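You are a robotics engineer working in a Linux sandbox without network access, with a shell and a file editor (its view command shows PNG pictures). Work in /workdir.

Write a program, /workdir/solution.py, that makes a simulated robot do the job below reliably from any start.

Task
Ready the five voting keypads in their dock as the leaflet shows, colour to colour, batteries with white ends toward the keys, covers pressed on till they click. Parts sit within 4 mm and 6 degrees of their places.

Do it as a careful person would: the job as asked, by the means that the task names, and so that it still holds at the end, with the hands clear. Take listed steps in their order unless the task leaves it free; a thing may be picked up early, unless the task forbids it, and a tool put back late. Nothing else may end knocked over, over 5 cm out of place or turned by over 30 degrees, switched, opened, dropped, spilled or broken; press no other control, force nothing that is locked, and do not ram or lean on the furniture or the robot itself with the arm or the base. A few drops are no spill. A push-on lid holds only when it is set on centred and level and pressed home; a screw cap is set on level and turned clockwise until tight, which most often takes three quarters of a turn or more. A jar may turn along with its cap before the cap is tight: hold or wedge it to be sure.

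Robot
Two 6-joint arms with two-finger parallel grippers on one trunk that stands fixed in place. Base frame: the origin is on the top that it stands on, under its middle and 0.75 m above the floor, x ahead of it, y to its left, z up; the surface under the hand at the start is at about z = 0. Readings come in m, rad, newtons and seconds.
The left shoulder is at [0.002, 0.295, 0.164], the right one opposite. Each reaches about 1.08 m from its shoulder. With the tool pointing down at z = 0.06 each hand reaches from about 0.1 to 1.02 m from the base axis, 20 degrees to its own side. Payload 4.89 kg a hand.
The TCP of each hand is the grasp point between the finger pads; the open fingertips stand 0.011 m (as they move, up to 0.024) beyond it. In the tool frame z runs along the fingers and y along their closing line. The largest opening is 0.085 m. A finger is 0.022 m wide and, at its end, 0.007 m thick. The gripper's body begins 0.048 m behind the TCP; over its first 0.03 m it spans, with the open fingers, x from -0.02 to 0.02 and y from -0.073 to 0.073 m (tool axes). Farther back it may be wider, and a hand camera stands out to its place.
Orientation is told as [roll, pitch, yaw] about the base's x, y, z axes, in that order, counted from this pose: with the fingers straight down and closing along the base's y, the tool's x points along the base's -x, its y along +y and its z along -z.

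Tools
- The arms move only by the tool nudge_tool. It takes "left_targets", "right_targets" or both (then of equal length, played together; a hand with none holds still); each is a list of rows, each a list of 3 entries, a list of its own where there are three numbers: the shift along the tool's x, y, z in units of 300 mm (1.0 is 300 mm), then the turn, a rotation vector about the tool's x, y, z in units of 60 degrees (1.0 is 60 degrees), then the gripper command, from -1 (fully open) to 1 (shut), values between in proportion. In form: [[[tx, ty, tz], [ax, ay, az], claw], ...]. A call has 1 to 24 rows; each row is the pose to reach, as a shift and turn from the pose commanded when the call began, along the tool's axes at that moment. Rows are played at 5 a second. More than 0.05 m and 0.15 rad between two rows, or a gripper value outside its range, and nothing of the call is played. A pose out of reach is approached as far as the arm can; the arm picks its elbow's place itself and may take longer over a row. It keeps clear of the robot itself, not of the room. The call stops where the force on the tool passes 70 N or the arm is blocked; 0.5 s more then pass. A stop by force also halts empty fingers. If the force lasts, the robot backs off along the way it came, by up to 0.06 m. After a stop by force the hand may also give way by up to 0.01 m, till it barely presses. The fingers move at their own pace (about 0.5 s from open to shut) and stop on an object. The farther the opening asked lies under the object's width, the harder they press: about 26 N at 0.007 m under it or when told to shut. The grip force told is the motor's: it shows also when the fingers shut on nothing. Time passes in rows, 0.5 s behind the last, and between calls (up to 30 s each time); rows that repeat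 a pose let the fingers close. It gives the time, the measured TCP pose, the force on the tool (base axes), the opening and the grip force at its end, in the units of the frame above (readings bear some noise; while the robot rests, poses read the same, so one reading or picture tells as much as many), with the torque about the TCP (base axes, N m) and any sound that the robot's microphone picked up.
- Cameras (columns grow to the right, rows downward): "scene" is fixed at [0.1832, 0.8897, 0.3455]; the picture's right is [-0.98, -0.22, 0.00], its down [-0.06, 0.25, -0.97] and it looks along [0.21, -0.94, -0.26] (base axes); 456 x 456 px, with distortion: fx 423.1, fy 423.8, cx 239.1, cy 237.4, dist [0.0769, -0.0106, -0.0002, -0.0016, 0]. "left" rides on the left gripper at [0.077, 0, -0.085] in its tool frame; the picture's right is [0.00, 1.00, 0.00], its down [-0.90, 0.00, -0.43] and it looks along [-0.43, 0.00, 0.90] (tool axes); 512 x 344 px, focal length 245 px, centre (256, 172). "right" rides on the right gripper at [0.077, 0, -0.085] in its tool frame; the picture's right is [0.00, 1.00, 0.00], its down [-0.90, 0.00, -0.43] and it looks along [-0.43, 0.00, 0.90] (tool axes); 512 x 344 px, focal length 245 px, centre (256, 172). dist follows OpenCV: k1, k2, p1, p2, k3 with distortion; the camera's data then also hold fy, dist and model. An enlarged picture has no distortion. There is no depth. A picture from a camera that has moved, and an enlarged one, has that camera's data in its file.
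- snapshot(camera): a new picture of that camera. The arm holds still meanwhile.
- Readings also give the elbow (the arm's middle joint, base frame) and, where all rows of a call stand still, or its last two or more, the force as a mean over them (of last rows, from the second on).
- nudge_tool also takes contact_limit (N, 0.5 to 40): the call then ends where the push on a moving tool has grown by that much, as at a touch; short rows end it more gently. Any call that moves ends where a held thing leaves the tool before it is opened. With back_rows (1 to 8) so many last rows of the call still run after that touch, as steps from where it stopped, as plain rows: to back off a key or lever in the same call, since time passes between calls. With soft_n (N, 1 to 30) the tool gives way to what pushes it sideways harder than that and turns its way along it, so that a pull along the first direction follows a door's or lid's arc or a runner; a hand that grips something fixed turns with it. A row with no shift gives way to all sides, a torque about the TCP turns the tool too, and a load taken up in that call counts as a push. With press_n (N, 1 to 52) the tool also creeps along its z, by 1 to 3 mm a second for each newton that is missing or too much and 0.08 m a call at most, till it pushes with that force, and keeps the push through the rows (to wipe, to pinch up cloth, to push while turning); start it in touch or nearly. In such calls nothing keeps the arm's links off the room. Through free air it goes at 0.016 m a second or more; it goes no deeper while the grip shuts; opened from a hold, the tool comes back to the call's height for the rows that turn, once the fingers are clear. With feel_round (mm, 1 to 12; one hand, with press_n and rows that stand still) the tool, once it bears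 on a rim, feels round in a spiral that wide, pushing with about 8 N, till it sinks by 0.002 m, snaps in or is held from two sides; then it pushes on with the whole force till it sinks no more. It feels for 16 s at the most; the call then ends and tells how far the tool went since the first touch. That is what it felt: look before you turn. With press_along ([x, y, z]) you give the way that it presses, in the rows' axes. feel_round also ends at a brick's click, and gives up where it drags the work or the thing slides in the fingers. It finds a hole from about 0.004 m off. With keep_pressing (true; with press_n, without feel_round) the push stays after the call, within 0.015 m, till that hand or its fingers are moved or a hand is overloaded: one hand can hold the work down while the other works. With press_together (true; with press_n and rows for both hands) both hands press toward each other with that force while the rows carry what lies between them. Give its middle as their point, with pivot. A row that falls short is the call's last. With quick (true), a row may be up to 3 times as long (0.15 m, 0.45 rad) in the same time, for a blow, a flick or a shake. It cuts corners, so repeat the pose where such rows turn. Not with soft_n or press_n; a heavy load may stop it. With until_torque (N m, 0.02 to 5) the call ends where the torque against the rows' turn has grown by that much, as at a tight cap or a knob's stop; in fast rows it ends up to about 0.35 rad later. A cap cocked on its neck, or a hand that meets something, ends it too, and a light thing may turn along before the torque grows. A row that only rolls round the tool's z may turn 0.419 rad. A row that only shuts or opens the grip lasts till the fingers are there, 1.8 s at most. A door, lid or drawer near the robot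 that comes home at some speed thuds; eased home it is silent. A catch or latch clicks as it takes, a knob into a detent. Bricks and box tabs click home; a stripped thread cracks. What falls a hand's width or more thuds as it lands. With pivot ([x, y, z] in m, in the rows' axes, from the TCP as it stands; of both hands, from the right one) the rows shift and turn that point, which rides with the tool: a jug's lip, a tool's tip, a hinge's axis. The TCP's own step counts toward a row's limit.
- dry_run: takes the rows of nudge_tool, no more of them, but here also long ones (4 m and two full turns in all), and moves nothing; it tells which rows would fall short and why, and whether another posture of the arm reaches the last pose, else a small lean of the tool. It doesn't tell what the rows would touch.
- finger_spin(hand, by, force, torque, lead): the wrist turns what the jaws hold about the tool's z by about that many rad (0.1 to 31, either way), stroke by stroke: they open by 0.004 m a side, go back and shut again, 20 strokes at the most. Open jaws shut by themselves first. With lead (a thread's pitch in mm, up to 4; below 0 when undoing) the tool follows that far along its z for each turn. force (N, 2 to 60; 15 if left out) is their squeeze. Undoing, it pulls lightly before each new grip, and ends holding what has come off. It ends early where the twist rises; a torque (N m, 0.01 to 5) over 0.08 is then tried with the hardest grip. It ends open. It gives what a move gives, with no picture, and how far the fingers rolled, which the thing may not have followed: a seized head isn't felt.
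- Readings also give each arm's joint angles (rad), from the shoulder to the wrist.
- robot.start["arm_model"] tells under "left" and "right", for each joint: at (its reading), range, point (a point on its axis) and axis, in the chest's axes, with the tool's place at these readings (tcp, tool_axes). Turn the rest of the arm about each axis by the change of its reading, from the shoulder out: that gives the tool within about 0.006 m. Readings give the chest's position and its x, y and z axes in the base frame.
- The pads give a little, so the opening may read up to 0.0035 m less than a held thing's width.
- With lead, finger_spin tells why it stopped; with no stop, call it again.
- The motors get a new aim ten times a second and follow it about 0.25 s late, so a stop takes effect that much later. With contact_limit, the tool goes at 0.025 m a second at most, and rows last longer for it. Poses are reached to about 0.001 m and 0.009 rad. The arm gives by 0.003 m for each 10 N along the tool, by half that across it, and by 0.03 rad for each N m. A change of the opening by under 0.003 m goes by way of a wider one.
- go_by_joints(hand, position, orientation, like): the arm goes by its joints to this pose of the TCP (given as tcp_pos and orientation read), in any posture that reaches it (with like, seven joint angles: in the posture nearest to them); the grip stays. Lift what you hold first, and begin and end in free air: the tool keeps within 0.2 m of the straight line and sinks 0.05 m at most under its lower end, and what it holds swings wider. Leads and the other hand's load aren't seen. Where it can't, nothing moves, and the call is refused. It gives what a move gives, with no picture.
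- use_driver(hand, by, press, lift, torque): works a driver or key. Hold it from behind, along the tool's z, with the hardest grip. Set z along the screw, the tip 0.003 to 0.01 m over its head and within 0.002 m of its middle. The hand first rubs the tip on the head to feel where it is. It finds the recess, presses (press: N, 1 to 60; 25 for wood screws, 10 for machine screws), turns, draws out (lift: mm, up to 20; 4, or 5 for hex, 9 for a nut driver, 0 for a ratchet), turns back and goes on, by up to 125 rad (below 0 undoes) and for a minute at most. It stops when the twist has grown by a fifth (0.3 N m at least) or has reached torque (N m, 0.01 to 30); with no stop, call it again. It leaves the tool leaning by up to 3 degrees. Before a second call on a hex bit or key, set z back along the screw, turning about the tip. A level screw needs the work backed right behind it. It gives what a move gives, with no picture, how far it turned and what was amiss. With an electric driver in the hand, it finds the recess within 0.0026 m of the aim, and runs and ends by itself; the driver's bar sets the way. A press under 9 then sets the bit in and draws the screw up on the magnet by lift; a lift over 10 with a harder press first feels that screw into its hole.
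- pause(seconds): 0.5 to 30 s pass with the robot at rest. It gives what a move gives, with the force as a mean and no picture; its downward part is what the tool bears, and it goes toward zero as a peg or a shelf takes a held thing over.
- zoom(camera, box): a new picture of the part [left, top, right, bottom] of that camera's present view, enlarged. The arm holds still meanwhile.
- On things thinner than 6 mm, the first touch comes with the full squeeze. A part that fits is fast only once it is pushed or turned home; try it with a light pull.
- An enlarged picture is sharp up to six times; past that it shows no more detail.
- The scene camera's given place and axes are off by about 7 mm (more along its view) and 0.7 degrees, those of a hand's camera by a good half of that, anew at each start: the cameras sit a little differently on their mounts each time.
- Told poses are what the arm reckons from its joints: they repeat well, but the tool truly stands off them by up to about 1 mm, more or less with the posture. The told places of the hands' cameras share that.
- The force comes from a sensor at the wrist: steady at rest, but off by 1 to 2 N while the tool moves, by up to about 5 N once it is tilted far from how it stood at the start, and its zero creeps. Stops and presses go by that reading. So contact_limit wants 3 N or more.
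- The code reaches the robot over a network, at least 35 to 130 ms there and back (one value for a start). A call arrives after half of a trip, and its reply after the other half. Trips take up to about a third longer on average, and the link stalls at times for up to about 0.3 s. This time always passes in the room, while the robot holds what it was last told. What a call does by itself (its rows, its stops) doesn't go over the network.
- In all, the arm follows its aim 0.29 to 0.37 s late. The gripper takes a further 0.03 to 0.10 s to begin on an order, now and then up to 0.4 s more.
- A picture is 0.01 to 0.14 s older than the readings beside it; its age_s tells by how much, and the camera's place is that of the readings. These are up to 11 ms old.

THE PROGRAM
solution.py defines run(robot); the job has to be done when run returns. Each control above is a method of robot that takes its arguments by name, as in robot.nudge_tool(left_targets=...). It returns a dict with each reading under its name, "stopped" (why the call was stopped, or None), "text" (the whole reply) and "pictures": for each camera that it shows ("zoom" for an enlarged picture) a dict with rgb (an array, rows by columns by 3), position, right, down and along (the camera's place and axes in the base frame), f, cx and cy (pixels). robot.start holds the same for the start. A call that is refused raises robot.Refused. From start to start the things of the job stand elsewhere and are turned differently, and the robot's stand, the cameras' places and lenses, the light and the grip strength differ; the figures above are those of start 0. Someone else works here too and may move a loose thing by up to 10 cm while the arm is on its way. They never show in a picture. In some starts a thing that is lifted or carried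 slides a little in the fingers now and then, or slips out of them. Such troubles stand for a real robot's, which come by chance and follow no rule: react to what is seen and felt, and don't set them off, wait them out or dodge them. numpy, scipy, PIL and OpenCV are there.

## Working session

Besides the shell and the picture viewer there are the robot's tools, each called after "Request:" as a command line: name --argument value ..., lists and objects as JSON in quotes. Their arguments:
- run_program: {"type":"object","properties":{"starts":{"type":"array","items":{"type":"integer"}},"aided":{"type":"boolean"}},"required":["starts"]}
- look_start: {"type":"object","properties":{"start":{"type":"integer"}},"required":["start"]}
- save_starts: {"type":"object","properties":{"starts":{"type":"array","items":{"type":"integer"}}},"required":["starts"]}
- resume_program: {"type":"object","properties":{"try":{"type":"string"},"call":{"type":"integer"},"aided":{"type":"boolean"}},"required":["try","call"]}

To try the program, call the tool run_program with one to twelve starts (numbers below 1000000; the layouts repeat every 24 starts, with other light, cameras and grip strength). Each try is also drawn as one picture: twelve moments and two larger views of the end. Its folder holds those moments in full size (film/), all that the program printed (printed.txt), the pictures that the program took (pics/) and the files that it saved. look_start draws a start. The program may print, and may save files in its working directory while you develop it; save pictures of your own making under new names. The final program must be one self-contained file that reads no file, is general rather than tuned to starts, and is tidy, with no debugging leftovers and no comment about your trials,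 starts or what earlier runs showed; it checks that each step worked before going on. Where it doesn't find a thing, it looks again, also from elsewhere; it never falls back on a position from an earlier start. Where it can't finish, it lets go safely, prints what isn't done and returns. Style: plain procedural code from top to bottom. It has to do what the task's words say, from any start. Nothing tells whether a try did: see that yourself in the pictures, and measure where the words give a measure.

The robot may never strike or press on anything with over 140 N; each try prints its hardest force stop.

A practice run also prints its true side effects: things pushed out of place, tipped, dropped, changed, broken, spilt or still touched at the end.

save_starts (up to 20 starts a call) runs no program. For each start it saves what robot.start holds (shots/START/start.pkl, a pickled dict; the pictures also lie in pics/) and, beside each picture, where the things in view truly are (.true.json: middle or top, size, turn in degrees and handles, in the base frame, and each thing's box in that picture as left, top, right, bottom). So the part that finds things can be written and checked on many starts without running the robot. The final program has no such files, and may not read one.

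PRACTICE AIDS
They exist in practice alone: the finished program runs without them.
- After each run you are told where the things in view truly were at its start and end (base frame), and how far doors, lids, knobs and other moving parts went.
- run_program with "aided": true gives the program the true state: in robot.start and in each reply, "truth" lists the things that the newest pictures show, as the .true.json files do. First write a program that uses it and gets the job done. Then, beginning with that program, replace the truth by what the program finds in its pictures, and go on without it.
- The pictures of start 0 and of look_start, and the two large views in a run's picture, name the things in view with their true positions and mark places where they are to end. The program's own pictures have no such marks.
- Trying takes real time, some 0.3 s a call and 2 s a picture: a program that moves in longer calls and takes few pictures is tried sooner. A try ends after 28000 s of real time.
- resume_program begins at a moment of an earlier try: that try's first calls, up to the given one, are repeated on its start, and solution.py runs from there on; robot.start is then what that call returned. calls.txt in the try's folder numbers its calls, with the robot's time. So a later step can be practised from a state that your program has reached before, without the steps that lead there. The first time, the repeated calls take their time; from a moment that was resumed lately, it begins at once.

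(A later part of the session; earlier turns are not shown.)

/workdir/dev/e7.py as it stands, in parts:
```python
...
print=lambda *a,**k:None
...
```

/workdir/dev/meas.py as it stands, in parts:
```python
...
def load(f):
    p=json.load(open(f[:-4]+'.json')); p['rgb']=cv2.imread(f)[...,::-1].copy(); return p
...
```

```bash
cd /workdir && cat src/a_head.py src/b_geom.py src/c_vision.py
```

```text
"""Ready five voting keypads in their dock: keypads, then batteries, then covers.

Lengths are in metres, angles in radians, poses are 4 x 4 matrices in the base frame.
A part's frame has its origin under its middle, x along its length and z up; x points
to a keypad's display, to a battery's white end, and from the dock's tags to its far side.
"""
import re
from types import SimpleNamespace

import cv2
import numpy as np
from scipy.optimize import least_squares
from scipy.spatial.transform import Rotation

MM = 0.001

# ---------------------------------------------------------------- the things

COLOURS = ("red", "yellow", "green", "blue", "orange")
# Middle of the hue, its half range (degrees), and the saturations at which blobs are cut out.
HUES = {"red": (-2, 13, (0.6, 0.45, 0.3)), "orange": (22, 10, (0.65, 0.52, 0.4)),
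        "yellow": (51, 10, (0.72, 0.58, 0.44)), "green": (135, 28, (0.5, 0.35, 0.22)),
        "blue": (224, 15, (0.6, 0.45, 0.33)), "teal": (181, 13, (0.58, 0.42, 0.3))}
SIZE = {"keypad": np.array([136, 50, 26]) * MM, "cover": np.array([64, 50, 10.3]) * MM,
        "battery": np.array([50, 14, 14]) * MM, "dock": np.array([170, 370, 18]) * MM}
BAY_Y = {colour: (2 - i) * 74 * MM for i, colour in enumerate(COLOURS)}
TAG_X, BAY_X, BAY_FLOOR = -73.9 * MM, 7 * MM, 9 * MM
WELL_X, WELL_FLOOR, SLOT_Y = -34 * MM, 6 * MM, 9.4 * MM
SHOULDER_Z, NECK_Z = 15.5 * MM, 19.7 * MM
WHITE_FROM, BATTERY_R = 11.7 * MM, 7 * MM
BOARD_Z = 8 * MM


# ---------------------------------------------------------------- geometry

def frame(position=(0, 0, 0), turn=(0, 0, 0)):
    """A pose from a position and a rotation vector."""
    pose = np.eye(4)
    pose[:3, :3] = Rotation.from_rotvec(turn).as_matrix()
    pose[:3, 3] = position
    return pose


def level(x, y, z, yaw):
    return frame((x, y, z), (0, 0, yaw))


def carry(pose, points):
    return np.asarray(points) @ pose[:3, :3].T + pose[:3, 3]


def raised(pose, height):
    return frame((0, 0, height)) @ pose


def yaw_of(pose):
    return np.arctan2(pose[1, 0], pose[0, 0])


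def turn_of(pose):
    return Rotation.from_matrix(pose[:3, :3]).as_rotvec()


def offset(a, b):
    """Shift and rotation vector that lead from pose a to pose b, in the axes of a."""
    between = np.linalg.inv(a) @ b
    return np.r_[between[:3, 3], turn_of(between)]


def shifted(pose, step):
    return pose @ frame(step[:3], step[3:])


def wrap(angle):
    return (angle + np.pi) % (2 * np.pi) - np.pi


def box_corners(x0, x1, half_y, z0, z1):
    return np.array([(x, y, z) for x in (x0, x1) for y in (-half_y, half_y) for z in (z0, z1)])


def corners(kind):
    length, width, height = SIZE[kind]
    if kind == "keypad":
        return np.vstack([box_corners(0, length / 2, width / 2, 0, height),
                          box_corners(-length / 2, 0, width / 2, 0, SHOULDER_Z)])
    return box_corners(-length / 2, length / 2, width / 2, 0, height)


# ---------------------------------------------------------------- pictures

def make_view(picture, pose):
    """A picture with its camera's pose (x right, y down, z ahead) and its colour planes."""
    rgb = cv2.GaussianBlur(picture["rgb"].astype(np.float32), (0, 0), 0.7)
    hue, saturation, value = cv2.split(cv2.cvtColor(cv2.GaussianBlur(rgb, (0, 0), 0.8), cv2.COLOR_RGB2HSV))
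    return SimpleNamespace(rgb=rgb, hue=hue, saturation=saturation, value=value, pose=pose, f=picture["f"],
                           centre=np.array([picture["cx"], picture["cy"]]) - 0.5, planes={},
                           hidden=np.zeros(hue.shape, np.uint8))


def project(view, points):
    local = (np.asarray(points) - view.pose[:3, 3]) @ view.pose[:3, :3]
    return local[..., :2] / np.maximum(local[..., 2:], MM) * view.f + view.centre


def on_plane(view, pixels, z):
    rays = np.c_[(pixels - view.centre) / view.f, np.ones(len(pixels))] @ view.pose[:3, :3].T
    return view.pose[:3, 3] + rays * (z - view.pose[2, 3]) / np.minimum(rays[:, 2:], -0.05)


def pixel_size(view, point):
    return np.linalg.norm(point - view.pose[:3, 3]) / view.f


def in_sight(view, pixels, margin=2):
    rows, columns = view.hue.shape
    u, v = np.round(pixels).astype(int).T
    inside = (u >= margin) & (u < columns - margin) & (v >= margin) & (v < rows - margin)
    return inside & (view.hidden[np.clip(v, 0, rows - 1), np.clip(u, 0, columns - 1)] == 0)


def hide(view, points):
    """Mark the outline of these points as covered."""
    outline = np.clip(project(view, points), -5000, 5000).astype(np.int32)
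    cv2.fillConvexPoly(view.hidden, cv2.convexHull(outline), 1)


def plane(view, name):
    """How white each pixel is, or how much it has of the named colour."""
    if name not in view.planes:
        if name == "white":
            view.planes[name] = view.rgb.min(axis=2)
        else:
            tint = cv2.cvtColor(np.float32([[[HUES[name][0] % 360, 1, 1]]]), cv2.COLOR_HSV2RGB)[0, 0]
            tint -= tint.mean()
            view.planes[name] = view.rgb @ (tint / np.linalg.norm(tint))
    return view.planes[name]


def sample(image, pixels):
    pixels = np.float32(pixels).reshape(-1, pixels.shape[-2], 2)
    return cv2.remap(image, pixels, None, cv2.INTER_CUBIC, borderMode=cv2.BORDER_REPLICATE)


def colour_mask(view, colour, saturation):
    middle, spread, _ = HUES[colour]
    return ((abs((view.hue - middle + 180) % 360 - 180) < spread) & (view.saturation > saturation)
            & (view.value * view.saturation > 9))


def patch_pixels(view, pose, x0, x1, y0, y1, z):
    """Where a grid on a flat patch of a part shows in the picture."""
    grid = [(x, y, z) for x in np.linspace(x0, x1, 9) for y in np.linspace(y0, y1, 7)]
    return project(view, carry(pose, grid))


def patch_values(view, image, pose, *patch):
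    pixels = patch_pixels(view, pose, *patch)
    u, v = np.round(pixels[in_sight(view, pixels)]).astype(int).T
    return image[v, u] if len(u) else np.zeros(1)


# ---------------------------------------------------------------- fitting outlines to edges

def rectangle(shade, x0, x1, y0, y1, z, sides="xXyY", hole=False):
    """Points on a rectangle's sides (given in mm), their tangents, and the way into the shade."""
    ends = {"x": ((x0, y0), (x0, y1), (1, 0)), "X": ((x1, y0), (x1, y1), (-1, 0)),
            "y": ((x0, y0), (x1, y0), (0, 1)), "Y": ((x0, y1), (x1, y1), (0, -1))}
    rows = []
    for start, end, inward in (np.array(ends[side], float) for side in sides):
        length = np.linalg.norm(end - start)
        tangent = (end - start) / length
        for along in np.linspace(2.2, length - 2.2, int(np.clip(length / 3, 3, 16))):
            rows.append([*(start + tangent * along) * MM, z * MM, *tangent, 0, *(-inward if hole else inward), 0])
    return shade, np.array(rows)


def dock_edges():
    return [rectangle(colour, TAG_X / MM - 7.5, TAG_X / MM + 7.5, y / MM - 25, y / MM + 25, 18.2)
            for colour, y in BAY_Y.items()]


def bay_edges():
    return [rectangle("white", BAY_X / MM - 68.8, BAY_X / MM + 68.8, y / MM - 25.8, y / MM + 25.8, 18, hole=True)
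            for y in BAY_Y.values()]


def keypad_edges(colour, covered=False):
    edges = [rectangle("white", x, x + 9.4, y, y + 16, 26.5) for x in (6.3, 20.7, 35.1) for y in (-18, 2)]
    edges += [rectangle("white", 49.5, 62.5, -18, 18, 26.5), rectangle(colour, 0, 67.6, -24.6, 24.6, 25.7, "XyY")]
    if not covered:
        edges += [rectangle(colour, -60.2, -7.8, -17.4, 17.4, NECK_Z / MM, hole=True),
                  rectangle(colour, -67.8, 0, -24.8, 24.8, SHOULDER_Z / MM, "xyY")]
    return edges


def cover_edges(colour):
    return [rectangle(colour, -31.8, 31.8, -24.8, 24.8, SIZE["cover"][2] / MM)]


def battery_edges(eye):
    """The teal sleeve's outline as it shows from eye, a point in the battery's frame."""
    axis = np.array([0, 0, BATTERY_R])
    sight = (eye - axis)[1:]
    facing, half = np.arctan2(sight[1], sight[0]), np.arccos(BATTERY_R / np.linalg.norm(sight))
    rows = []
    for angle in (facing - half, facing + half):
        out = np.array([0, np.cos(angle), np.sin(angle)])
        rows += [[*(axis + out * BATTERY_R + (x, 0, 0)), 1, 0, 0, *-out] for x in np.linspace(-22, 9.5, 14) * MM]
    for x, radius, inward in ((WHITE_FROM, BATTERY_R, -1), (-24.7 * MM, BATTERY_R - 0.4 * MM, 1)):
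        for angle in facing + np.linspace(-0.8, 0.8, 10):
            out = np.array([0, np.cos(angle), np.sin(angle)])
            rows.append([*(axis + out * radius + (x, 0, 0)), 0, -out[2], out[1], inward, 0, 0])
    return [("teal", np.array(rows))]


def edges_of(kind, colour, view, pose):
    if kind == "battery":
        return battery_edges(carry(np.linalg.inv(pose), view.pose[:3, 3]))
    if kind == "keypad":
        return keypad_edges(colour)
    if kind == "cover":
        return cover_edges(colour)
    return dock_edges() + (bay_edges() if kind == "empty dock" else [])


def match_edges(view, pose, edges, reach):
    """Seek each edge point up to reach from where the pose puts it.

    Returns the points that were found, their pixels, their normals, and how many were in sight.
    """
    radius = max(reach / pixel_size(view, pose[:3, 3]), 1.8)
    steps = np.arange(-radius - 1.5, radius + 1.6, 0.5)
    found, looked = [np.zeros((0, 7))], 0
    for shade, rows in edges:
        points = rows[:, :3]
        pixels = project(view, carry(pose, points))
        tangent = project(view, carry(pose, points + rows[:, 3:6] * 0.1 * MM)) - pixels
        inward = project(view, carry(pose, points + rows[:, 6:9] * 0.1 * MM)) - pixels
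        tangent /= np.linalg.norm(tangent, axis=1, keepdims=True) + 1e-12
        normal = tangent[:, ::-1] * (1, -1)
        normal *= np.where((normal * inward).sum(axis=1, keepdims=True) < 0, -1, 1)
        line = pixels[:, None] + normal[:, None] * steps[:, None]
        profile = np.mean([sample(plane(view, shade), line + tangent[:, None] * k) for k in (-1.5, 0, 1.5)], axis=0)
        rise, at = profile[:, 2:] - profile[:, :-2], steps[1:-1]
        peaks = (rise[:, 1:-1] >= rise[:, :-2]) & (rise[:, 1:-1] > rise[:, 2:])
        score = np.where(peaks, rise[:, 1:-1], 0) * np.exp(-0.5 * (at[1:-1] / radius) ** 2)
        best, each = score.argmax(axis=1) + 1, np.arange(len(points))
        before, peak, after = (rise[each, best + k] for k in (-1, 0, 1))
        place = at[best] + 0.25 * (before - after) / np.minimum(before - 2 * peak + after, -1e-6)
        seen = in_sight(view, pixels, 4)
        good = seen & (score.max(axis=1) > 1.2)
        found.append(np.c_[points, pixels + normal * place[:, None], normal][good])
        looked += seen.sum()
    found = np.vstack(found)
    return found[:, :3], found[:, 3:5], found[:, 5:], looked


def edge_gaps(view, pose, match):
    """How far each found edge lies from the model's, in pixels."""
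    points, pixels, normals, _ = match
    return ((project(view, carry(pose, points)) - pixels) * normals).sum(axis=1)


def agreement(view, pose, match):
    """The share of the edge points in sight that lie on an edge of the picture."""
    near = max(0.35 * MM / pixel_size(view, pose[:3, 3]), 0.8)
    return (abs(edge_gaps(view, pose, match)) < near).sum() / max(match[3], 25)


def fit_pose(views, kind, colour, guess, slack, reach=3 * MM):
    """Refine a thing's pose on the edges in views; returns it with its worst agreement.

    slack tells how far the guess may be off, along and about the thing's own axes.
    """
    pivot = guess @ frame((0, 0, SIZE[kind.split()[-1]][2] / 2))
    back = np.linalg.inv(pivot) @ guess
    slack, step, pose = np.asarray(slack), np.zeros(6), guess
    for share in (1, 0.7, 0.4, 0.25, 0.15):
        matches = [match_edges(view, pose, edges_of(kind, colour, view, pose), reach * share) for view in views]
        scales = [max(0.25 * reach * share / pixel_size(view, pose[:3, 3]), 0.5) for view in views]

        def misfit(trial):
            trial_pose = shifted(pivot, trial * slack) @ back
            gaps = [edge_gaps(view, trial_pose, match) / scale for view, match, scale in zip(views, matches, scales)]
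            gaps = np.concatenate(gaps)
            return np.r_[np.sign(gaps) * np.sqrt(np.log1p(gaps ** 2)), trial]

        step = least_squares(misfit, step, method="lm", max_nfev=120, diff_step=None).x
        pose = shifted(pivot, step * slack) @ back
    return pose, min(agreement(view, pose, match) for view, match in zip(views, matches))


# ---------------------------------------------------------------- finding things

def blobs(view, colour):
    """Outlines of the patches of a colour that lie wholly in sight, from bold to pale cuts."""
    for saturation in HUES[colour][2]:
        mask = colour_mask(view, colour, saturation).astype(np.uint8)
        mask = cv2.morphologyEx(mask, cv2.MORPH_CLOSE, np.ones((3, 3), np.uint8))
        mask = cv2.morphologyEx(mask, cv2.MORPH_OPEN, np.ones((3, 3), np.uint8))
        for contour in cv2.findContours(mask, cv2.RETR_EXTERNAL, cv2.CHAIN_APPROX_NONE)[0]:
            if len(contour) > 30 and in_sight(view, contour[:, 0], 1).mean() > 0.97:
                yield cv2.convexHull(contour)[:, 0].astype(float)


def ground_rectangle(view, outline, z):
    """Middle, length, width and heading of the rectangle round an outline laid onto height z."""
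    middle, (length, width), degrees = cv2.minAreaRect(np.float32(on_plane(view, outline, z)[:, :2]))
    if length < width:
        length, width, degrees = width, length, degrees + 90
    return np.array(middle), length, width, np.radians(degrees)


def fit_outline(view, outline, points, guess):
    """Slide and turn a solid until its silhouette matches an outline; returns pose and misfit."""
    angles = np.linspace(0, 2 * np.pi, 24, endpoint=False)
    ways = np.array([np.cos(angles), np.sin(angles)])
    extent = (outline @ ways).max(axis=0) + 0.5
    scale = pixel_size(view, guess[:3, 3]) / MM

    def pose_at(step):
        return guess @ level(*step[:3] * MM, step[3] / 50)

    def misfit(step):
        return np.r_[((project(view, carry(pose_at(step), points)) @ ways).max(axis=0) - extent) * scale, step[2] / 3]

    best = least_squares(misfit, np.zeros(4), method="lm", max_nfev=60)
    return pose_at(best.x), np.sqrt(np.mean(best.fun ** 2)) * MM


def whiteness(view, pose, *patch):
    return np.mean(patch_values(view, plane(view, "white"), pose, *np.array(patch) * MM))


def guess_battery(view, outline):
    middle, length, width, yaw = ground_rectangle(view, outline, 0.011)
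    if not (0.029 < length < 0.052 and 0.009 < width < 0.021):
        return []
    return [level(*middle, 0.004, yaw + flip) @ frame((6.6 * MM, 0, 0)) for flip in (0, np.pi)]


def guess_box(view, outline):
    """Kind and rough pose of a keypad or cover with this outline, if it is one."""
    middle, length, width, yaw = ground_rectangle(view, outline, 0.015)
    if 0.115 < length < 0.18 and 0.04 < width < 0.09:
        poses = [level(*middle, 0.003, yaw + flip) for flip in (0, np.pi)]
        kind, poses = "keypad", [max(poses, key=lambda pose: whiteness(view, pose, 10, 60, -15, 15, 26))]
    elif 0.052 < length < 0.09 and 0.04 < width < 0.075:
        kind, poses = "cover", [level(*middle, 0.003, yaw + flip) for flip in (0, np.pi / 2)]
    else:
        return None, None
    pose, misfit = min((fit_outline(view, outline, corners(kind), pose) for pose in poses), key=lambda fit: fit[1])
    return (kind, pose) if misfit < 3.5 * MM else (None, None)


def white_end_shows(view, pose):
    """How much more the +x end of a battery looks like a white cap than the ground behind it."""
    white = plane(view, "white")

    def capped(middle):
        cap, left, right = (np.median(patch_values(view, white, pose, *np.array([middle - 3, middle + 3, *rest]) * MM))
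                            for rest in ((-2.5, 2.5, 13.5), (8, 9.5, 7), (-9.5, -8, 7)))
        return (2 * cap - min(left, right)) / (np.median(white) + 10)

    return capped(17.5) - capped(-31)


LOOSE = np.array([4 * MM, 4 * MM, 5 * MM, 0.06, 0.06, 0.1])
LOOSE_BATTERY = np.array([4 * MM, 4 * MM, 4 * MM, 1e-4, 0.06, 0.15])


def things_in(view, colours=(*COLOURS, "teal")):
    """All keypads, covers and batteries that lie wholly in the view."""
    things = []
    for colour in colours:
        for outline in blobs(view, colour):
            if any(thing.colour == colour and thing.quality > 0.7 and cv2.pointPolygonTest(
                    np.float32(outline), tuple(project(view, thing.pose[:3, 3]).tolist()), True) > -3 for thing in things):
                continue
            if colour == "teal":
                kind, poses = "battery", guess_battery(view, outline)
                pose = max(poses, key=lambda pose: white_end_shows(view, pose), default=None)
            else:
                kind, pose = guess_box(view, outline)
            if pose is not None:
                pose, quality = fit_pose([view], kind, colour, pose, LOOSE_BATTERY if kind == "battery" else LOOSE)
                things.append(SimpleNamespace(kind=kind, colour=colour, pose=pose, quality=quality, view=view))
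    return distinct(things)


def distinct(things):
    """Of several sightings of one thing, keep the best."""
    kept = []
    for thing in sorted(things, key=lambda thing: -thing.quality):
        apart = 0.014 if thing.kind == "battery" else 0.035
        if not any(other.kind == thing.kind and other.colour == thing.colour
                   and np.linalg.norm(other.pose[:2, 3] - thing.pose[:2, 3]) < apart for other in kept):
            kept.append(thing)
    return kept


def dock_in(views):
    """The dock's rough pose from the row of its colour tags, or None."""
    tags = []
    for view in views:
        for colour in COLOURS:
            for outline in blobs(view, colour):
                middle, length, width, yaw = ground_rectangle(view, outline, SIZE["dock"][2])
                if 0.042 < length < 0.058 and 0.007 < width < 0.021:
                    tags.append((colour, middle, yaw))
    best, best_count = None, 2
    for first, second in ((a, b) for a in tags for b in tags if BAY_Y[a[0]] > BAY_Y[b[0]]):
        across = first[1] - second[1]
        if abs(np.linalg.norm(across) - BAY_Y[first[0]] + BAY_Y[second[0]]) > 0.01:
            continue
        pose = level(*first[1], 0, np.arctan2(-across[0], across[1])) @ frame((-TAG_X, -BAY_Y[first[0]], 0))
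        count = len({colour for colour, middle, yaw in tags if abs(np.cos(yaw - yaw_of(pose))) < 0.25
                     and np.linalg.norm(carry(pose, (TAG_X, BAY_Y[colour], 0))[:2] - middle) < 0.009})
        count += np.linalg.norm(across) * (count > 2)
        if count > best_count:
            best, best_count = pose, count
    return best
```

```bash
cd /workdir && cat dev/base0.py dev/e6.py dev/e7.py dev/off.py tmp/d1.py
```

```text
import time
import numpy as np, cv2, pickle
from scipy.spatial.transform import Rotation as Rot
R0=np.diag([-1.,1.,-1.])
def rmat(rpy): return Rot.from_euler('xyz',rpy).as_matrix()@R0
class S: pass
def pose(h): 
    r=S.last
    return np.array(r[h+'_tcp_pos']), rmat(r[h+'_orientation'])
def move(h,p,R,claw=-1,step=0.045,**kw):
    p=np.array(p,float)
    while True:
        p0,Rc=pose(h)
        d=Rc.T@(p-p0); w=Rot.from_matrix(Rc.T@R).as_rotvec()
        n=int(max(1,np.ceil(np.linalg.norm(d)/step),np.ceil(np.linalg.norm(w)/0.14)))
        rows=[[list(d*(i+1)/n/0.3),list(w*(i+1)/n/np.radians(60)),claw] for i in range(min(n,24))]
        t=time.time()
        S.last=S.robot.nudge_tool(**{h+'_targets':rows},**kw)
        print('move',h,np.round(p,3),'->',S.last[h+'_tcp_pos'],S.last[h+'_orientation'],S.last['stopped'],list(S.last.get('pictures',{})),round(time.time()-t,2),S.last['clock'])
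        if n<=24 or S.last['stopped']: return S.last
CAM=np.array([0.077,0,-0.085]); AL=np.array([-0.43,0,0.9027])
def look_at(h,target,dist,yaw,pitch):
    R=rmat([0,pitch,yaw])
    p=np.array(target)-R@AL*dist-R@CAM
    return move(h,p,R)
def zoom_at(h,target,size):
    p,R=pose(h)
    c=p+R@CAM
    right=R@np.array([0,1.,0]); al=R@AL; down=np.cross(al,right)
    d=np.array(target)-c
    z=d@al
    u=256+245*(d@right)/z; v=172+245*(d@down)/z
    w=245*size/z/2
    return S.robot.zoom(camera=h,box=[u-w,v-w*344/512,u+w,v+w*344/512])
BASE={'left':np.array([.06,.42]),'right':np.array([.06,-.42])}
SG={'left':1,'right':-1}
def station(h,p,R):
    w=(p-.242*R[:,2])[:2]-BASE[h]; r=np.hypot(*w)
    head=np.arctan2(w[1],w[0])+SG[h]*np.arcsin(min(1,.134/r))
    yaw=np.arctan2(-R[1,0],-R[0,0])
    d=p[:2]-BASE[h]
    return np.array([np.hypot(*d),np.arctan2(d[1],d[0]),p[2],(yaw-head+np.pi)%(2*np.pi)-np.pi])
def topose(h,s):
    r,a,z,spin=s
    head=a+SG[h]*np.arcsin(min(1,.134/r))
    return np.r_[BASE[h]+r*np.array([np.cos(a),np.sin(a)]),z],rmat([0,0,head+spin])
def rows_for(h,ps):
    p0,Rc=pose(h)
    return [[list(Rc.T@(p-p0)/.3),list(Rot.from_matrix(Rc.T@R).as_rotvec()/np.radians(60)),-1] for p,R in ps]
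def goto(h,s):
    s0=station(h,*pose(h)); s=np.array(s)
    n=int(np.ceil(max(np.hypot(np.hypot(s[0]-s0[0],s[2]-s0[2]),(s[1]-s0[1])*max(s[0],s0[0]))/.04,(abs(s[3]-s0[3])+abs(s[1]-s0[1])*1.3)/.13,1)))
    ps=[topose(h,s0+(s-s0)*(i+1)/n) for i in range(n)]
    for i in range(0,n,12):
        S.last=S.robot.nudge_tool(**{h+'_targets':rows_for(h,ps[i:i+12])})
    print(h,'goto',s,np.round(station(h,*pose(h)),3),S.last['stopped'],S.last[h+'_joint angles'])
LOG=[]
def probe(h,xy,spin):
    s0=station(h,*pose(h)); d=np.array(xy)-BASE[h]
    s=np.array([np.hypot(*d),np.arctan2(d[1],d[0]),.10,spin])
    mid=s.copy(); mid[0]=.5 if s[0]<.5 else s[0]; 
    if s[0]>.5: mid[1]=s[1]+SG[h]*.3
    ss=[s0+(mid-s0)*(i+1)/4 for i in range(4)]+[mid+(s-mid)*(i+1)/18 for i in range(18)]+[np.array([s[0],s[1],z,s[3]]) for z in (.06,.028)]
    ps=[topose(h,x) for x in ss]
    r=S.robot.dry_run(**{h+'_targets':rows_for(h,ps)})
    o='right' if h=='left' else 'left'
    LOG.append((h,ps,pose(o),S.last[o+'_joint angles'],r['text']))
def run(robot):
    S.robot=robot; S.last=robot.start
    goto('left',[.45,-.5,.35,0])
    t=time.time()
    goto('right',[.35,-1.0,.35,0])
    for a in (-1.6,-1.2,-.8,-.4,0,.4):
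        for spin in (-2.9,-1.5,0,1.5):
            probe('left',BASE['left']+.15*np.array([np.cos(a),np.sin(a)]),spin)
    print(time.time()-t)
    for xy in [(0.0,0.0),(0.0,-.15),(0.03,.12)]:
        for spin in (-2.9,-1.5,0,1.5): probe('left',xy,spin)
    for park in ([.35,-.3,.4,0],[.35,-1.0,.4,0],[.35,-1.9,.4,0],[.35,-2.4,.4,0]):
        goto('right',park)
        LOG.append(('pic',robot.snapshot(camera='scene')['pictures']['scene']))
        for xy in [(.162,-.353),(.085,-.271),(.135,-.30),(.22,-.465),(.22,-.40),(.2,-.55)]:
            for spin in (-2.9,-1.5,0,1.5):
                probe('left',xy,spin)
    pickle.dump(LOG,open('log.pkl','wb'))
LOG=[]
def keep(tag,h,r):
    LOG.append((tag,h,{k:v for k,v in S.last.items() if k not in('pictures','text')},list(r['pictures'].values())[0]))
def shot(tag,h,p,pitch,yaw=0):
    move(h,p,rmat([0,pitch,yaw]))
    keep(tag,h,S.robot.zoom(camera=h,box=[0,0,314,211]))
    keep(tag,h,S.robot.zoom(camera=h,box=[198,0,512,211]))
print=lambda *a,**k:None
def run(robot):
    S.robot=robot; S.last=robot.start
    move('right',[0.40,-0.62,0.38],rmat([0,0,0]))
    shot('far','left',[0.50,0.20,0.38],0.1)
    shot('near','left',[0.36,0.18,0.38],0.45)
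    move('left',[0.40,0.62,0.38],rmat([0,0,0]))
    shot('near','right',[0.36,-0.2,0.38],0.45)
    shot('far','right',[0.55,-0.30,0.38],0.1)
    pickle.dump(LOG,open('log.pkl','wb'))
import sys,pickle,json,time,glob
exec(''.join(open(f).read() for f in sorted(glob.glob('/workdir/src/[a-y]_*.py'))))
np.set_printoptions(precision=3,suppress=True,linewidth=200)
def told(p):
    T=np.eye(4); T[:3,:3]=Rotation.from_matrix(np.array([p['right'],p['down'],p['along']]).T).as_matrix(); T[:3,3]=p['position']; return T
def truth(s):
    th={}
    for c in ['scene','left','right']:
        for t in json.load(open(f'/workdir/shots/{s%24}/pics/000_{c}.true.json'))['things']: th[(t['name'],tuple(t['centre']))]=t
    return list(th.values())
def canvas(view,gain=1.5,sc=1):
    return cv2.resize(np.clip(view.rgb*gain,0,255).astype(np.uint8),None,fx=sc,fy=sc,interpolation=cv2.INTER_CUBIC)
def paint(im,view,kind,colour,pose,text='',col=(255,0,255)):
    sc=im.shape[1]/view.hue.shape[1]
    for sh,rows in edges_of(kind,colour,view,pose):
        px=project(view,carry(pose,rows[:,:3]))
        for q in (px[in_sight(view,px)]+.5)*sc-.5: cv2.circle(im,tuple(np.round(q*16).astype(int).tolist()),12,col,-1,cv2.LINE_AA,4)
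    if text: cv2.putText(im,text,tuple((project(view,carry(pose,(.025,0,.01)))*sc).astype(int).tolist()),0,.4,(255,255,0),1)
exec(open('dev/off.py').read())
from collections import Counter
for s in map(int,sys.argv[1:]):
    L=pickle.load(open(f'runs/010_start{s}/log.pkl','rb'))
    t0=time.time(); views=[make_view(p,told(p)) for t,h,r,p in L]; al=[];ims=[]
    for v in views:
        th=things_in(v); al+=th; im=canvas(v)
        for t in th: paint(im,v,t.kind,t.colour,t.pose,'%.2f'%t.quality)
        ims.append(im)
    d=dock_in(views); th=distinct(al)
    print(s,'t %.1f'%(time.time()-t0),'dock',None if d is None else np.round([*d[:2,3],np.degrees(yaw_of(d))],3),dict(Counter(t.kind for t in th)),'low',[(t.kind,t.colour,np.round(t.pose[:3,3],2).tolist(),round(float(t.quality),2)) for t in th if t.quality<.7])
    cv2.imwrite(f'tmp/s{s}.png',np.vstack([np.hstack(ims[:4]),np.hstack(ims[4:])])[...,::-1])
```

View /workdir/tmp/s28.png

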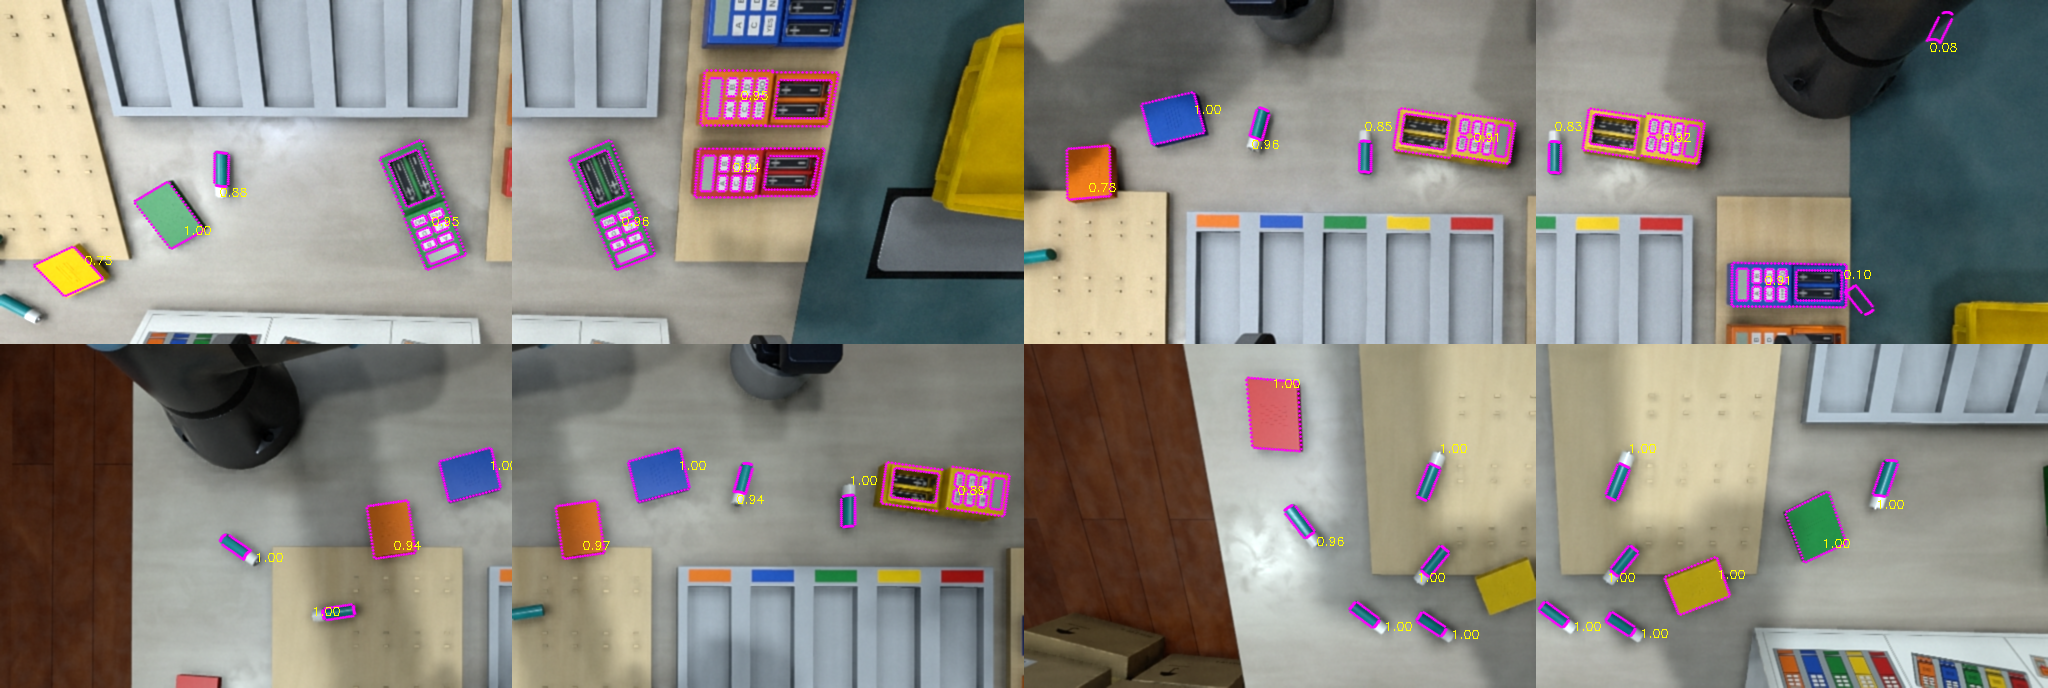

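View /workdir/tmp/layouts.png

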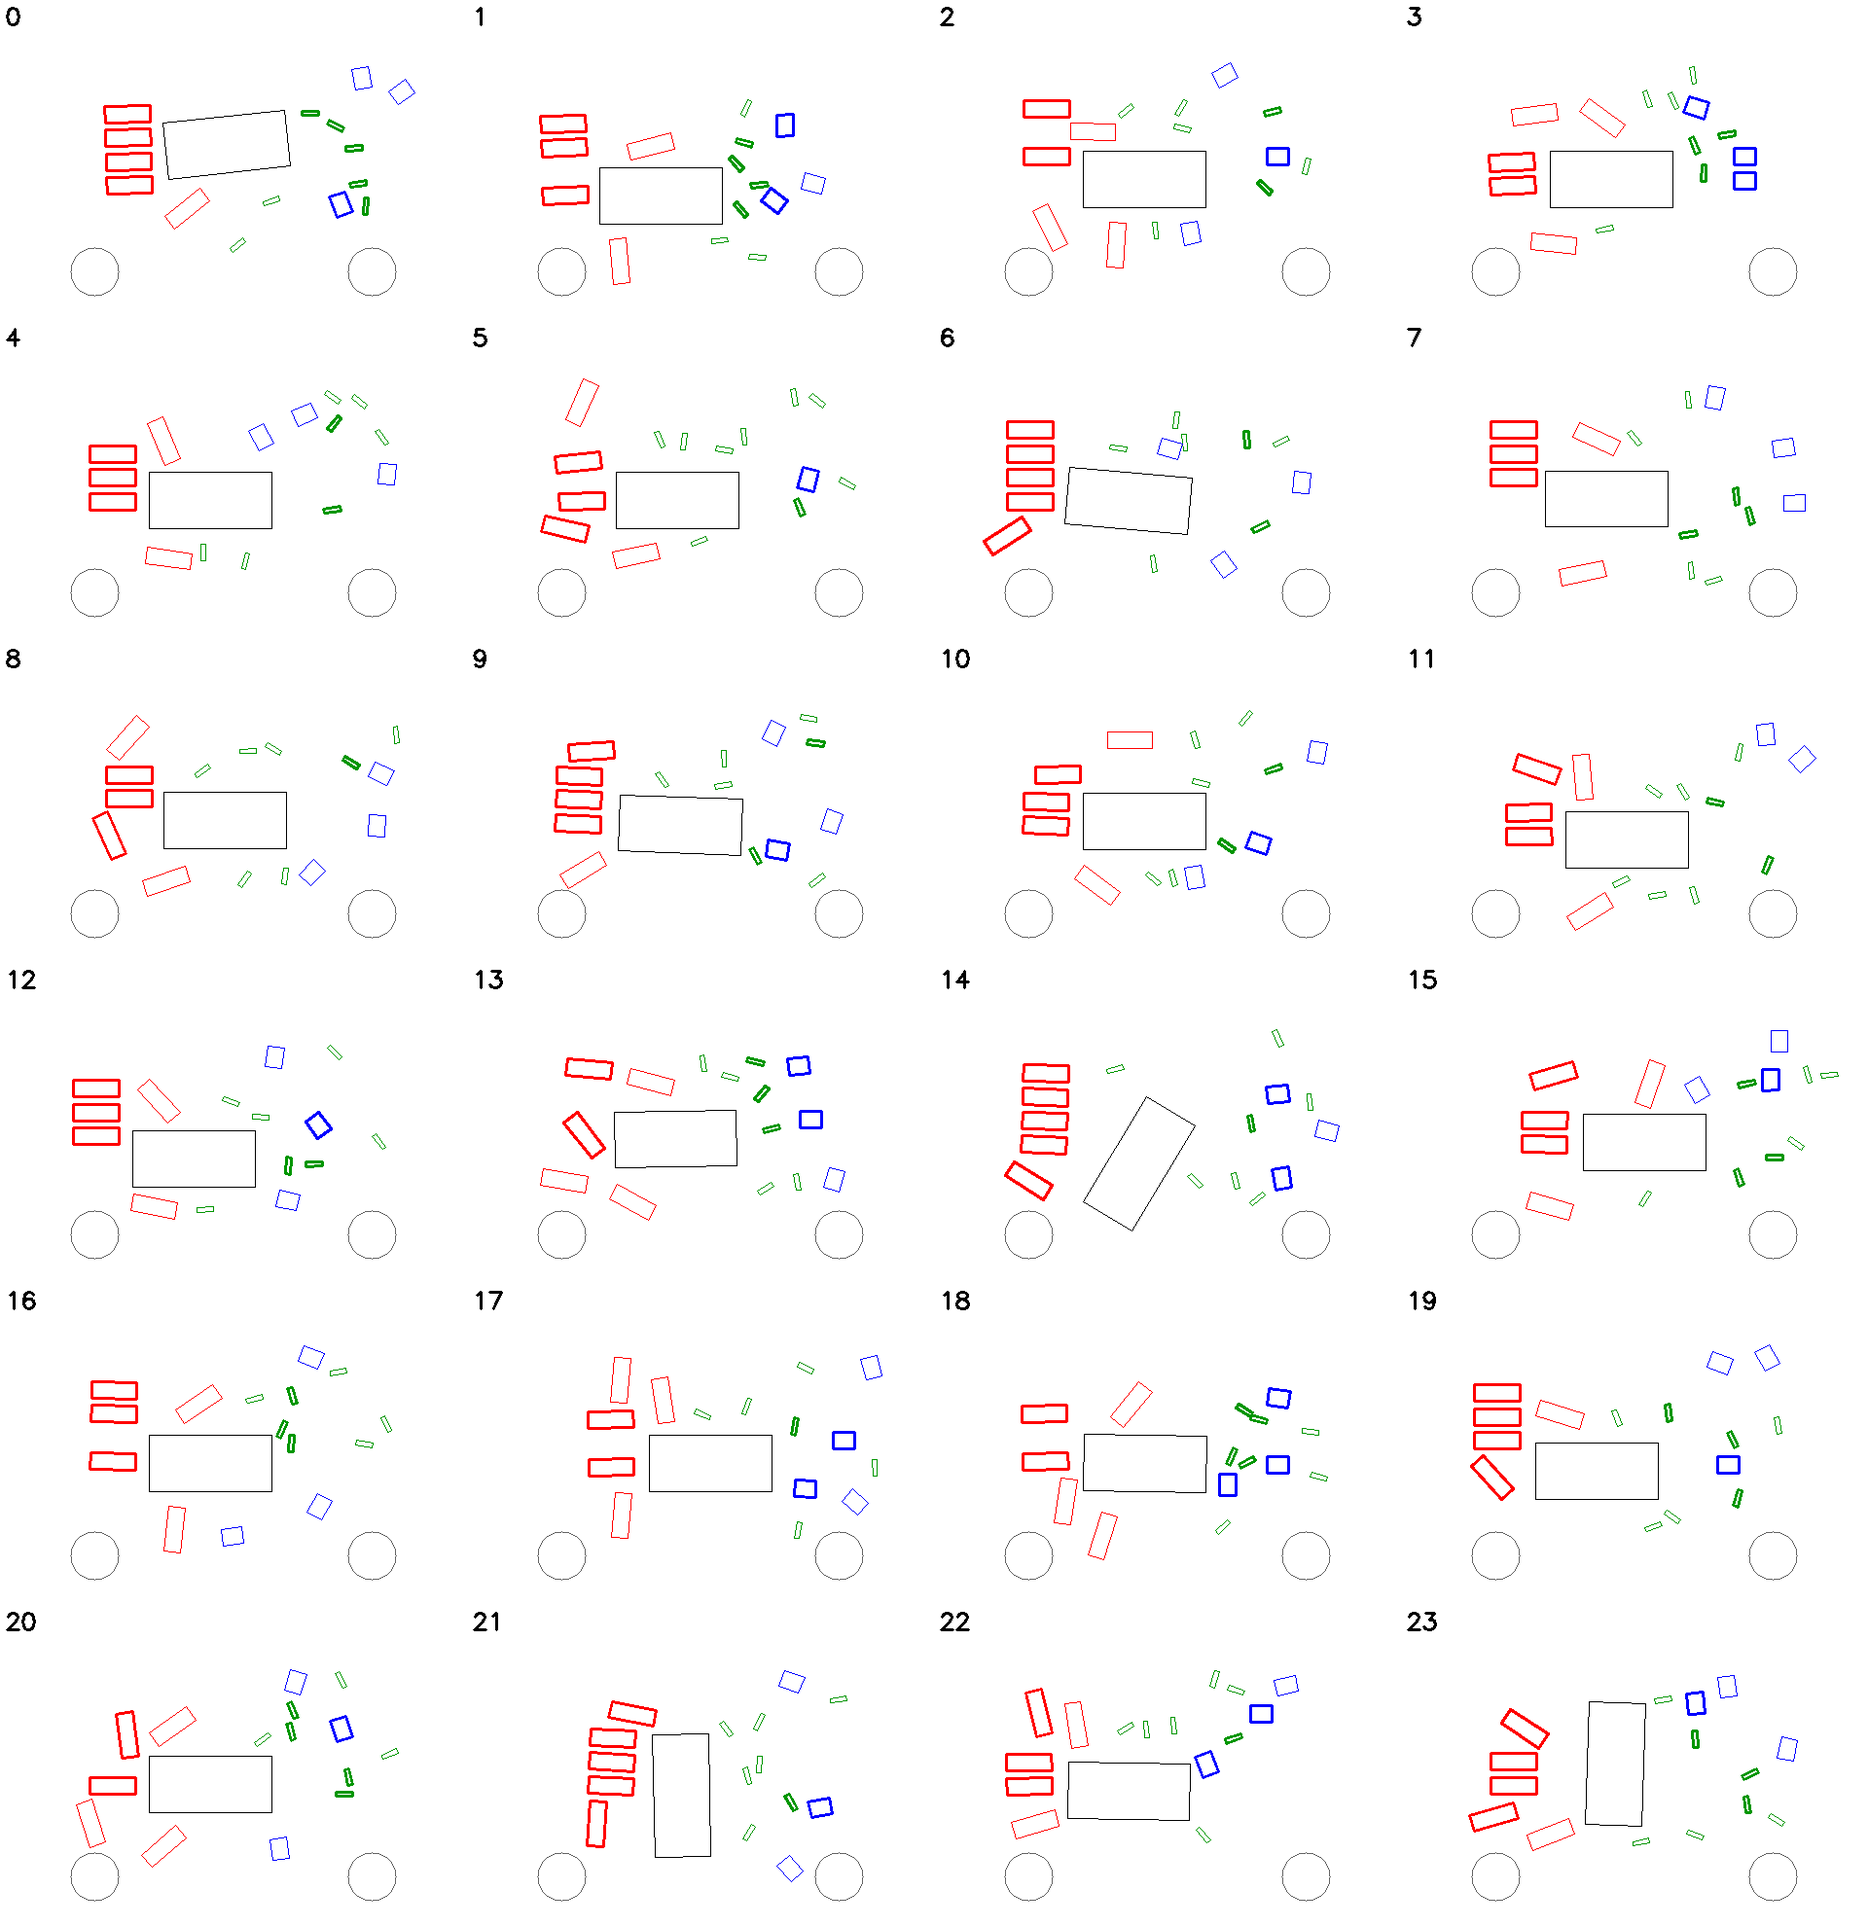

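View /workdir/start0/pics/000_scene.png

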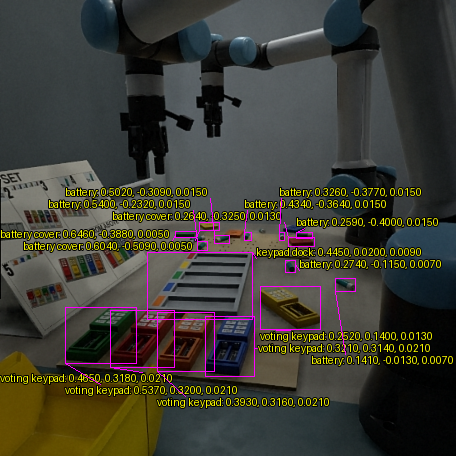

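```bash
cd /workdir && python3 -c "
import pickle,numpy as np,pprint
s=pickle.load(open('shots/0/start.pkl','rb'))
print([k for k in s])
pprint.pprint(s['arm_model'],width=200,compact=True)
for i in range(0,24,3):
    s=pickle.load(open(f'shots/{i}/start.pkl','rb'))
    print(i,s['left_tcp_pos'],s['left_joint angles'],s['right_tcp_pos'],s['right_joint angles'],s['chest position'],s['arm_model']['left']['joints'][0] if 'joints' in s['arm_model']['left'] else '')
print(s['text'][:1500])
"; ls runs; cat runs/009*/printed.txt | head -30
```

```text
['stopped', 'text', 'clock', 'left_tcp_pos', 'left_orientation', 'left_contact_force', 'left_torque', 'left_grip_width', 'left_finger_force', 'left_joint angles', 'left_elbow', 'right_tcp_pos', 'right_orientation', 'right_contact_force', 'right_torque', 'right_grip_width', 'right_finger_force', 'right_joint angles', 'right_elbow', 'chest position', 'chest axes', 'pictures', 'arm_model']
{'left': {'at': [0.43092, 0.30089, 0.0, 1.4556, 1.75615, 1.57062, 0.43075],
          'axis': [[0.0, 0.0, -1.0], [0.4177, 0.9086, 0.0], [0.0, 0.0, 0.0], [0.4177, 0.9086, 0.0], [-0.4177, -0.9086, 0.0], [0.9086, -0.4177, -0.0004], [0.0004, 0.0001, 1.0]],
          'point': [[0.06, 0.42, 0.0], [0.0024, 0.2946, 0.0], [0.0024, 0.2946, 0.0], [0.1715, 0.361, 0.4059], [0.5216, 0.2001, 0.3336], [0.4685, 0.0847, 0.3336], [0.5594, 0.043, 0.2335]],
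          'range': [[-2.96706, 2.96706], [-1.65806, 1.95477], [0.0, 0.0], [0.03491, 2.86234], [-1.15192, 4.76475], [-2.96706, 2.96706], [-3.05433, 3.05433]],
          'slides': [False, False, False, False, False, False, False],
          'tcp': [0.5593, 0.0429, 0.0915],
          'tool_axes': [[-1.0, 0.0001, 0.0004], [0.0001, 1.0, -0.0001], [-0.0004, -0.0001, -1.0]]},
 'right': {'at': [-0.47176, 0.06248, 0.0, 1.57219, 1.6345, 1.57027, -0.47176],
           'axis': [[0.0, 0.0, 1.0], [0.4544, 0.8908, 0.0], [0.0, 0.0, 0.0], [0.4544, 0.8908, 0.0], [-0.4544, -0.8908, 0.0], [-0.8908, 0.4544, 0.0001], [0.0002, 0.0005, -1.0]],
           'point': [[0.06, -0.42, 0.0], [0.1227, -0.2971, 0.0], [0.1227, -0.2971, 0.0], [0.0868, -0.4258, 0.4242], [0.4353, -0.6036, 0.3992], [0.493, -0.4904, 0.3992], [0.5821, -0.5358, 0.2992]],
           'range': [[-2.96706, 2.96706], [-1.65806, 1.95477], [0.0, 0.0], [0.03491, 2.86234], [-1.15192, 4.76475], [-2.96706, 2.96706], [-3.05433, 3.05433]],
           'slides': [False, False, False, False, False, False, False],
           'tcp': [0.5821, -0.5358, 0.1572],
           'tool_axes': [[-1.0, 0.0, -0.0002], [0.0, 1.0, 0.0005], [0.0002, 0.0005, -1.0]]}}
0 [0.5594, 0.0427, 0.2553] [0.431, 0.3, 0.0, 1.456, 1.756, 1.571, 0.431] [0.582, -0.5359, 0.3211] [-0.471, 0.063, 0.0, 1.573, 1.634, 1.571, -0.471] [-0.0, 0.0002, 0.1641] 
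3 [0.6412, 0.0899, 0.2741] [0.314, 0.398, 0.0, 1.276, 1.674, 1.571, 0.314] [0.5726, -0.3492, 0.3048] [-0.124, 0.024, 0.0, 1.653, 1.676, 1.571, -0.126] [0.0, -0.0, 0.1639] 
6 [0.6841, 0.2919, 0.2597] [-0.01, 0.326, 0.0, 1.41, 1.737, 1.571, -0.01] [0.5759, -0.2238, 0.2585] [0.117, 0.126, 0.0, 1.665, 1.789, 1.571, 0.117] [0.0001, 0.0, 0.1638] 
9 [0.5514, 0.1037, 0.3235] [0.34, 0.182, 0.0, 1.431, 1.616, 1.571, 0.34] [0.5496, -0.442, 0.2629] [-0.321, -0.026, 0.0, 1.813, 1.787, 1.571, -0.321] [-0.0, 0.0, 0.1639] 
12 [0.4974, 0.2593, 0.3337] [0.061, -0.108, 0.0, 1.707, 1.6, 1.571, 0.059] [0.5324, -0.177, 0.2698] [0.22, 0.068, 0.0, 1.698, 1.768, 1.571, 0.22] [-0.0001, 0.0001, 0.164] 
15 [0.386, -0.0426, 0.319] [0.719, 0.138, 0.0, 1.494, 1.632, 1.573, 0.717] [0.5364, -0.5487, 0.2812] [-0.539, -0.028, 0.0, 1.768, 1.742, 1.571, -0.539] [0.0001, 0.0001, 0.1641] 
18 [0.5521, 0.1001, 0.2812] [0.346, 0.197, 0.0, 1.52, 1.717, 1.571, 0.347] [0.4763, -0.2962, 0.3407] [-0.026, -0.188, 0.0, 1.758, 1.571, 1.567, -0.024] [0.0, 0.0001, 0.1638] 
21 [0.4736, -0.0253, 0.2441] [0.599, 0.264, 0.0, 1.534, 1.798, 1.571, 0.599] [0.4836, -0.595, 0.3465] [-0.688, -0.127, 0.0, 1.691, 1.566, 1.571, -0.688] [0.0, -0.0, 0.1641] 
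clock: 0.0
left_tcp_pos: [0.4736, -0.0253, 0.2441]
left_orientation: [0.0, 0.0, 0.0]
left_contact_force: [0.0, 0.0, 0.0]
left_torque: [0.0, 0.0, 0.0]
left_grip_width: 0.0852
left_finger_force: 0.1
left_joint angles: [0.599, 0.264, 0.0, 1.534, 1.798, 1.571, 0.599]
left_elbow: [0.1481, 0.3519, 0.574]
right_tcp_pos: [0.4836, -0.595, 0.3465]
right_orientation: [-0.002, -0.002, 0.0]
right_contact_force: [0.0, 0.0, 0.0]
right_torque: [0.0, 0.0, 0.0]
right_grip_width: 0.0852
right_finger_force: 0.2
right_joint angles: [-0.688, -0.127, 0.0, 1.691, 1.566, 1.571, -0.688]
right_elbow: [0.0231, -0.3799, 0.5859]
chest position: [0.0, -0.0, 0.1641]
chest axes: [[1.0, -0.0002, 0.0], [0.0002, 1.0, 0.0], [0.0, 0.0, 1.0]]
002_start1
004_start4
005_start4
006_start4
007_start4
008_start1
008_start21
008_start6
008_start9
009_start6
010_start24
010_start25
010_start26
010_start27
010_start28
010_start29
010_start30
010_start31
010_start32
010_start33
010_start34
010_start35
left goto [ 0.45 -0.5   0.35  0.  ] [ 0.45  -0.5    0.349  0.004] None [0.195, -0.148, 0.0, 1.702, 1.553, 1.567, 0.003]
right goto [ 0.35 -1.    0.35  0.  ] [ 0.351 -0.999  0.35   0.004] None [-1.393, -0.403, 0.0, 1.88, 1.48, 1.569, -0.003]
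21.423607110977173
right goto [ 0.35 -0.3   0.4   0.  ] [ 0.35  -0.3    0.4   -0.008] None [-0.688, -0.379, 0.0, 1.737, 1.351, 1.578, 0.007]
right goto [ 0.35 -1.    0.4   0.  ] [ 0.35  -1.001  0.399  0.005] None [-1.4, -0.384, 0.0, 1.74, 1.351, 1.562, -0.005]
right goto [ 0.35 -1.9   0.4   0.  ] [ 0.351 -1.899  0.401  0.003] None [-2.293, -0.384, 0.0, 1.737, 1.354, 1.569, -0.003]
right goto [ 0.35 -2.4   0.4   0.  ] [ 0.35  -2.399  0.399 -0.   ] None [-2.796, -0.386, 0.0, 1.742, 1.354, 1.567, 0.0]
```

```bash
cd /workdir && cat mont.py && python3 - <<'E'
import cv2,numpy as np
ims=[cv2.imread(f'shots/{s}/pics/000_scene.png') for s in range(24)]
ims=[cv2.resize(np.clip(i*(110/i.mean()),0,255).astype(np.uint8),(330,330),interpolation=cv2.INTER_AREA) for i in ims]
cv2.imwrite('tmp/a.png',np.vstack([np.hstack(ims[i:i+6]) for i in range(0,24,6)]))
E
python3 -c "
import json
for c in ['scene','left','right']:
    d=json.load(open(f'/workdir/shots/5/pics/000_{c}.true.json')); print(c,[k for k in d],[t['name'] for t in d['things']])
print(d['things'][0])"
```

```text
import sys,cv2,numpy as np
out=sys.argv[1]; cols=int(sys.argv[2]); sc=float(sys.argv[3]); fs=sys.argv[4:]
ims=[cv2.imread(f) for f in fs]
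ims=[cv2.resize(i,None,fx=sc,fy=sc,interpolation=cv2.INTER_CUBIC if sc>1 else cv2.INTER_AREA) for i in ims]
H=max(i.shape[0] for i in ims); W=max(i.shape[1] for i in ims)
ims=[np.pad(i,((0,H-i.shape[0]),(0,W-i.shape[1]),(0,0))) for i in ims]
for i,f in zip(ims,fs): cv2.putText(i,f.split('/')[-1][:-4],(3,14),0,0.45,(0,255,255),1)
while len(ims)%cols: ims.append(ims[0]*0)
cv2.imwrite(out,np.vstack([np.hstack(ims[i:i+cols]) for i in range(0,len(ims),cols)]))
scene ['time_s', 'things'] ['keypad dock', 'voting keypad', 'voting keypad', 'voting keypad', 'voting keypad', 'voting keypad', 'battery', 'battery', 'battery cover', 'battery', 'battery', 'battery', 'battery', 'battery', 'battery', 'battery']
left ['time_s', 'things'] ['keypad dock', 'voting keypad', 'voting keypad', 'voting keypad', 'voting keypad', 'voting keypad', 'battery', 'battery', 'battery cover', 'battery', 'battery', 'battery', 'battery', 'battery', 'battery', 'battery']
right ['time_s', 'things'] ['keypad dock', 'voting keypad', 'voting keypad', 'voting keypad', 'voting keypad', 'voting keypad', 'battery', 'battery', 'battery cover', 'battery', 'battery', 'battery', 'battery', 'battery', 'battery', 'battery']
{'name': 'keypad dock', 'centre': [0.34, 0.07, 0.009], 'size': [0.37, 0.17, 0.018], 'yaw': -90.0, 'tilt': 0, 'foot_top_z': [0.0, 0.018], 'box': [445, 0, 512, 69]}
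```

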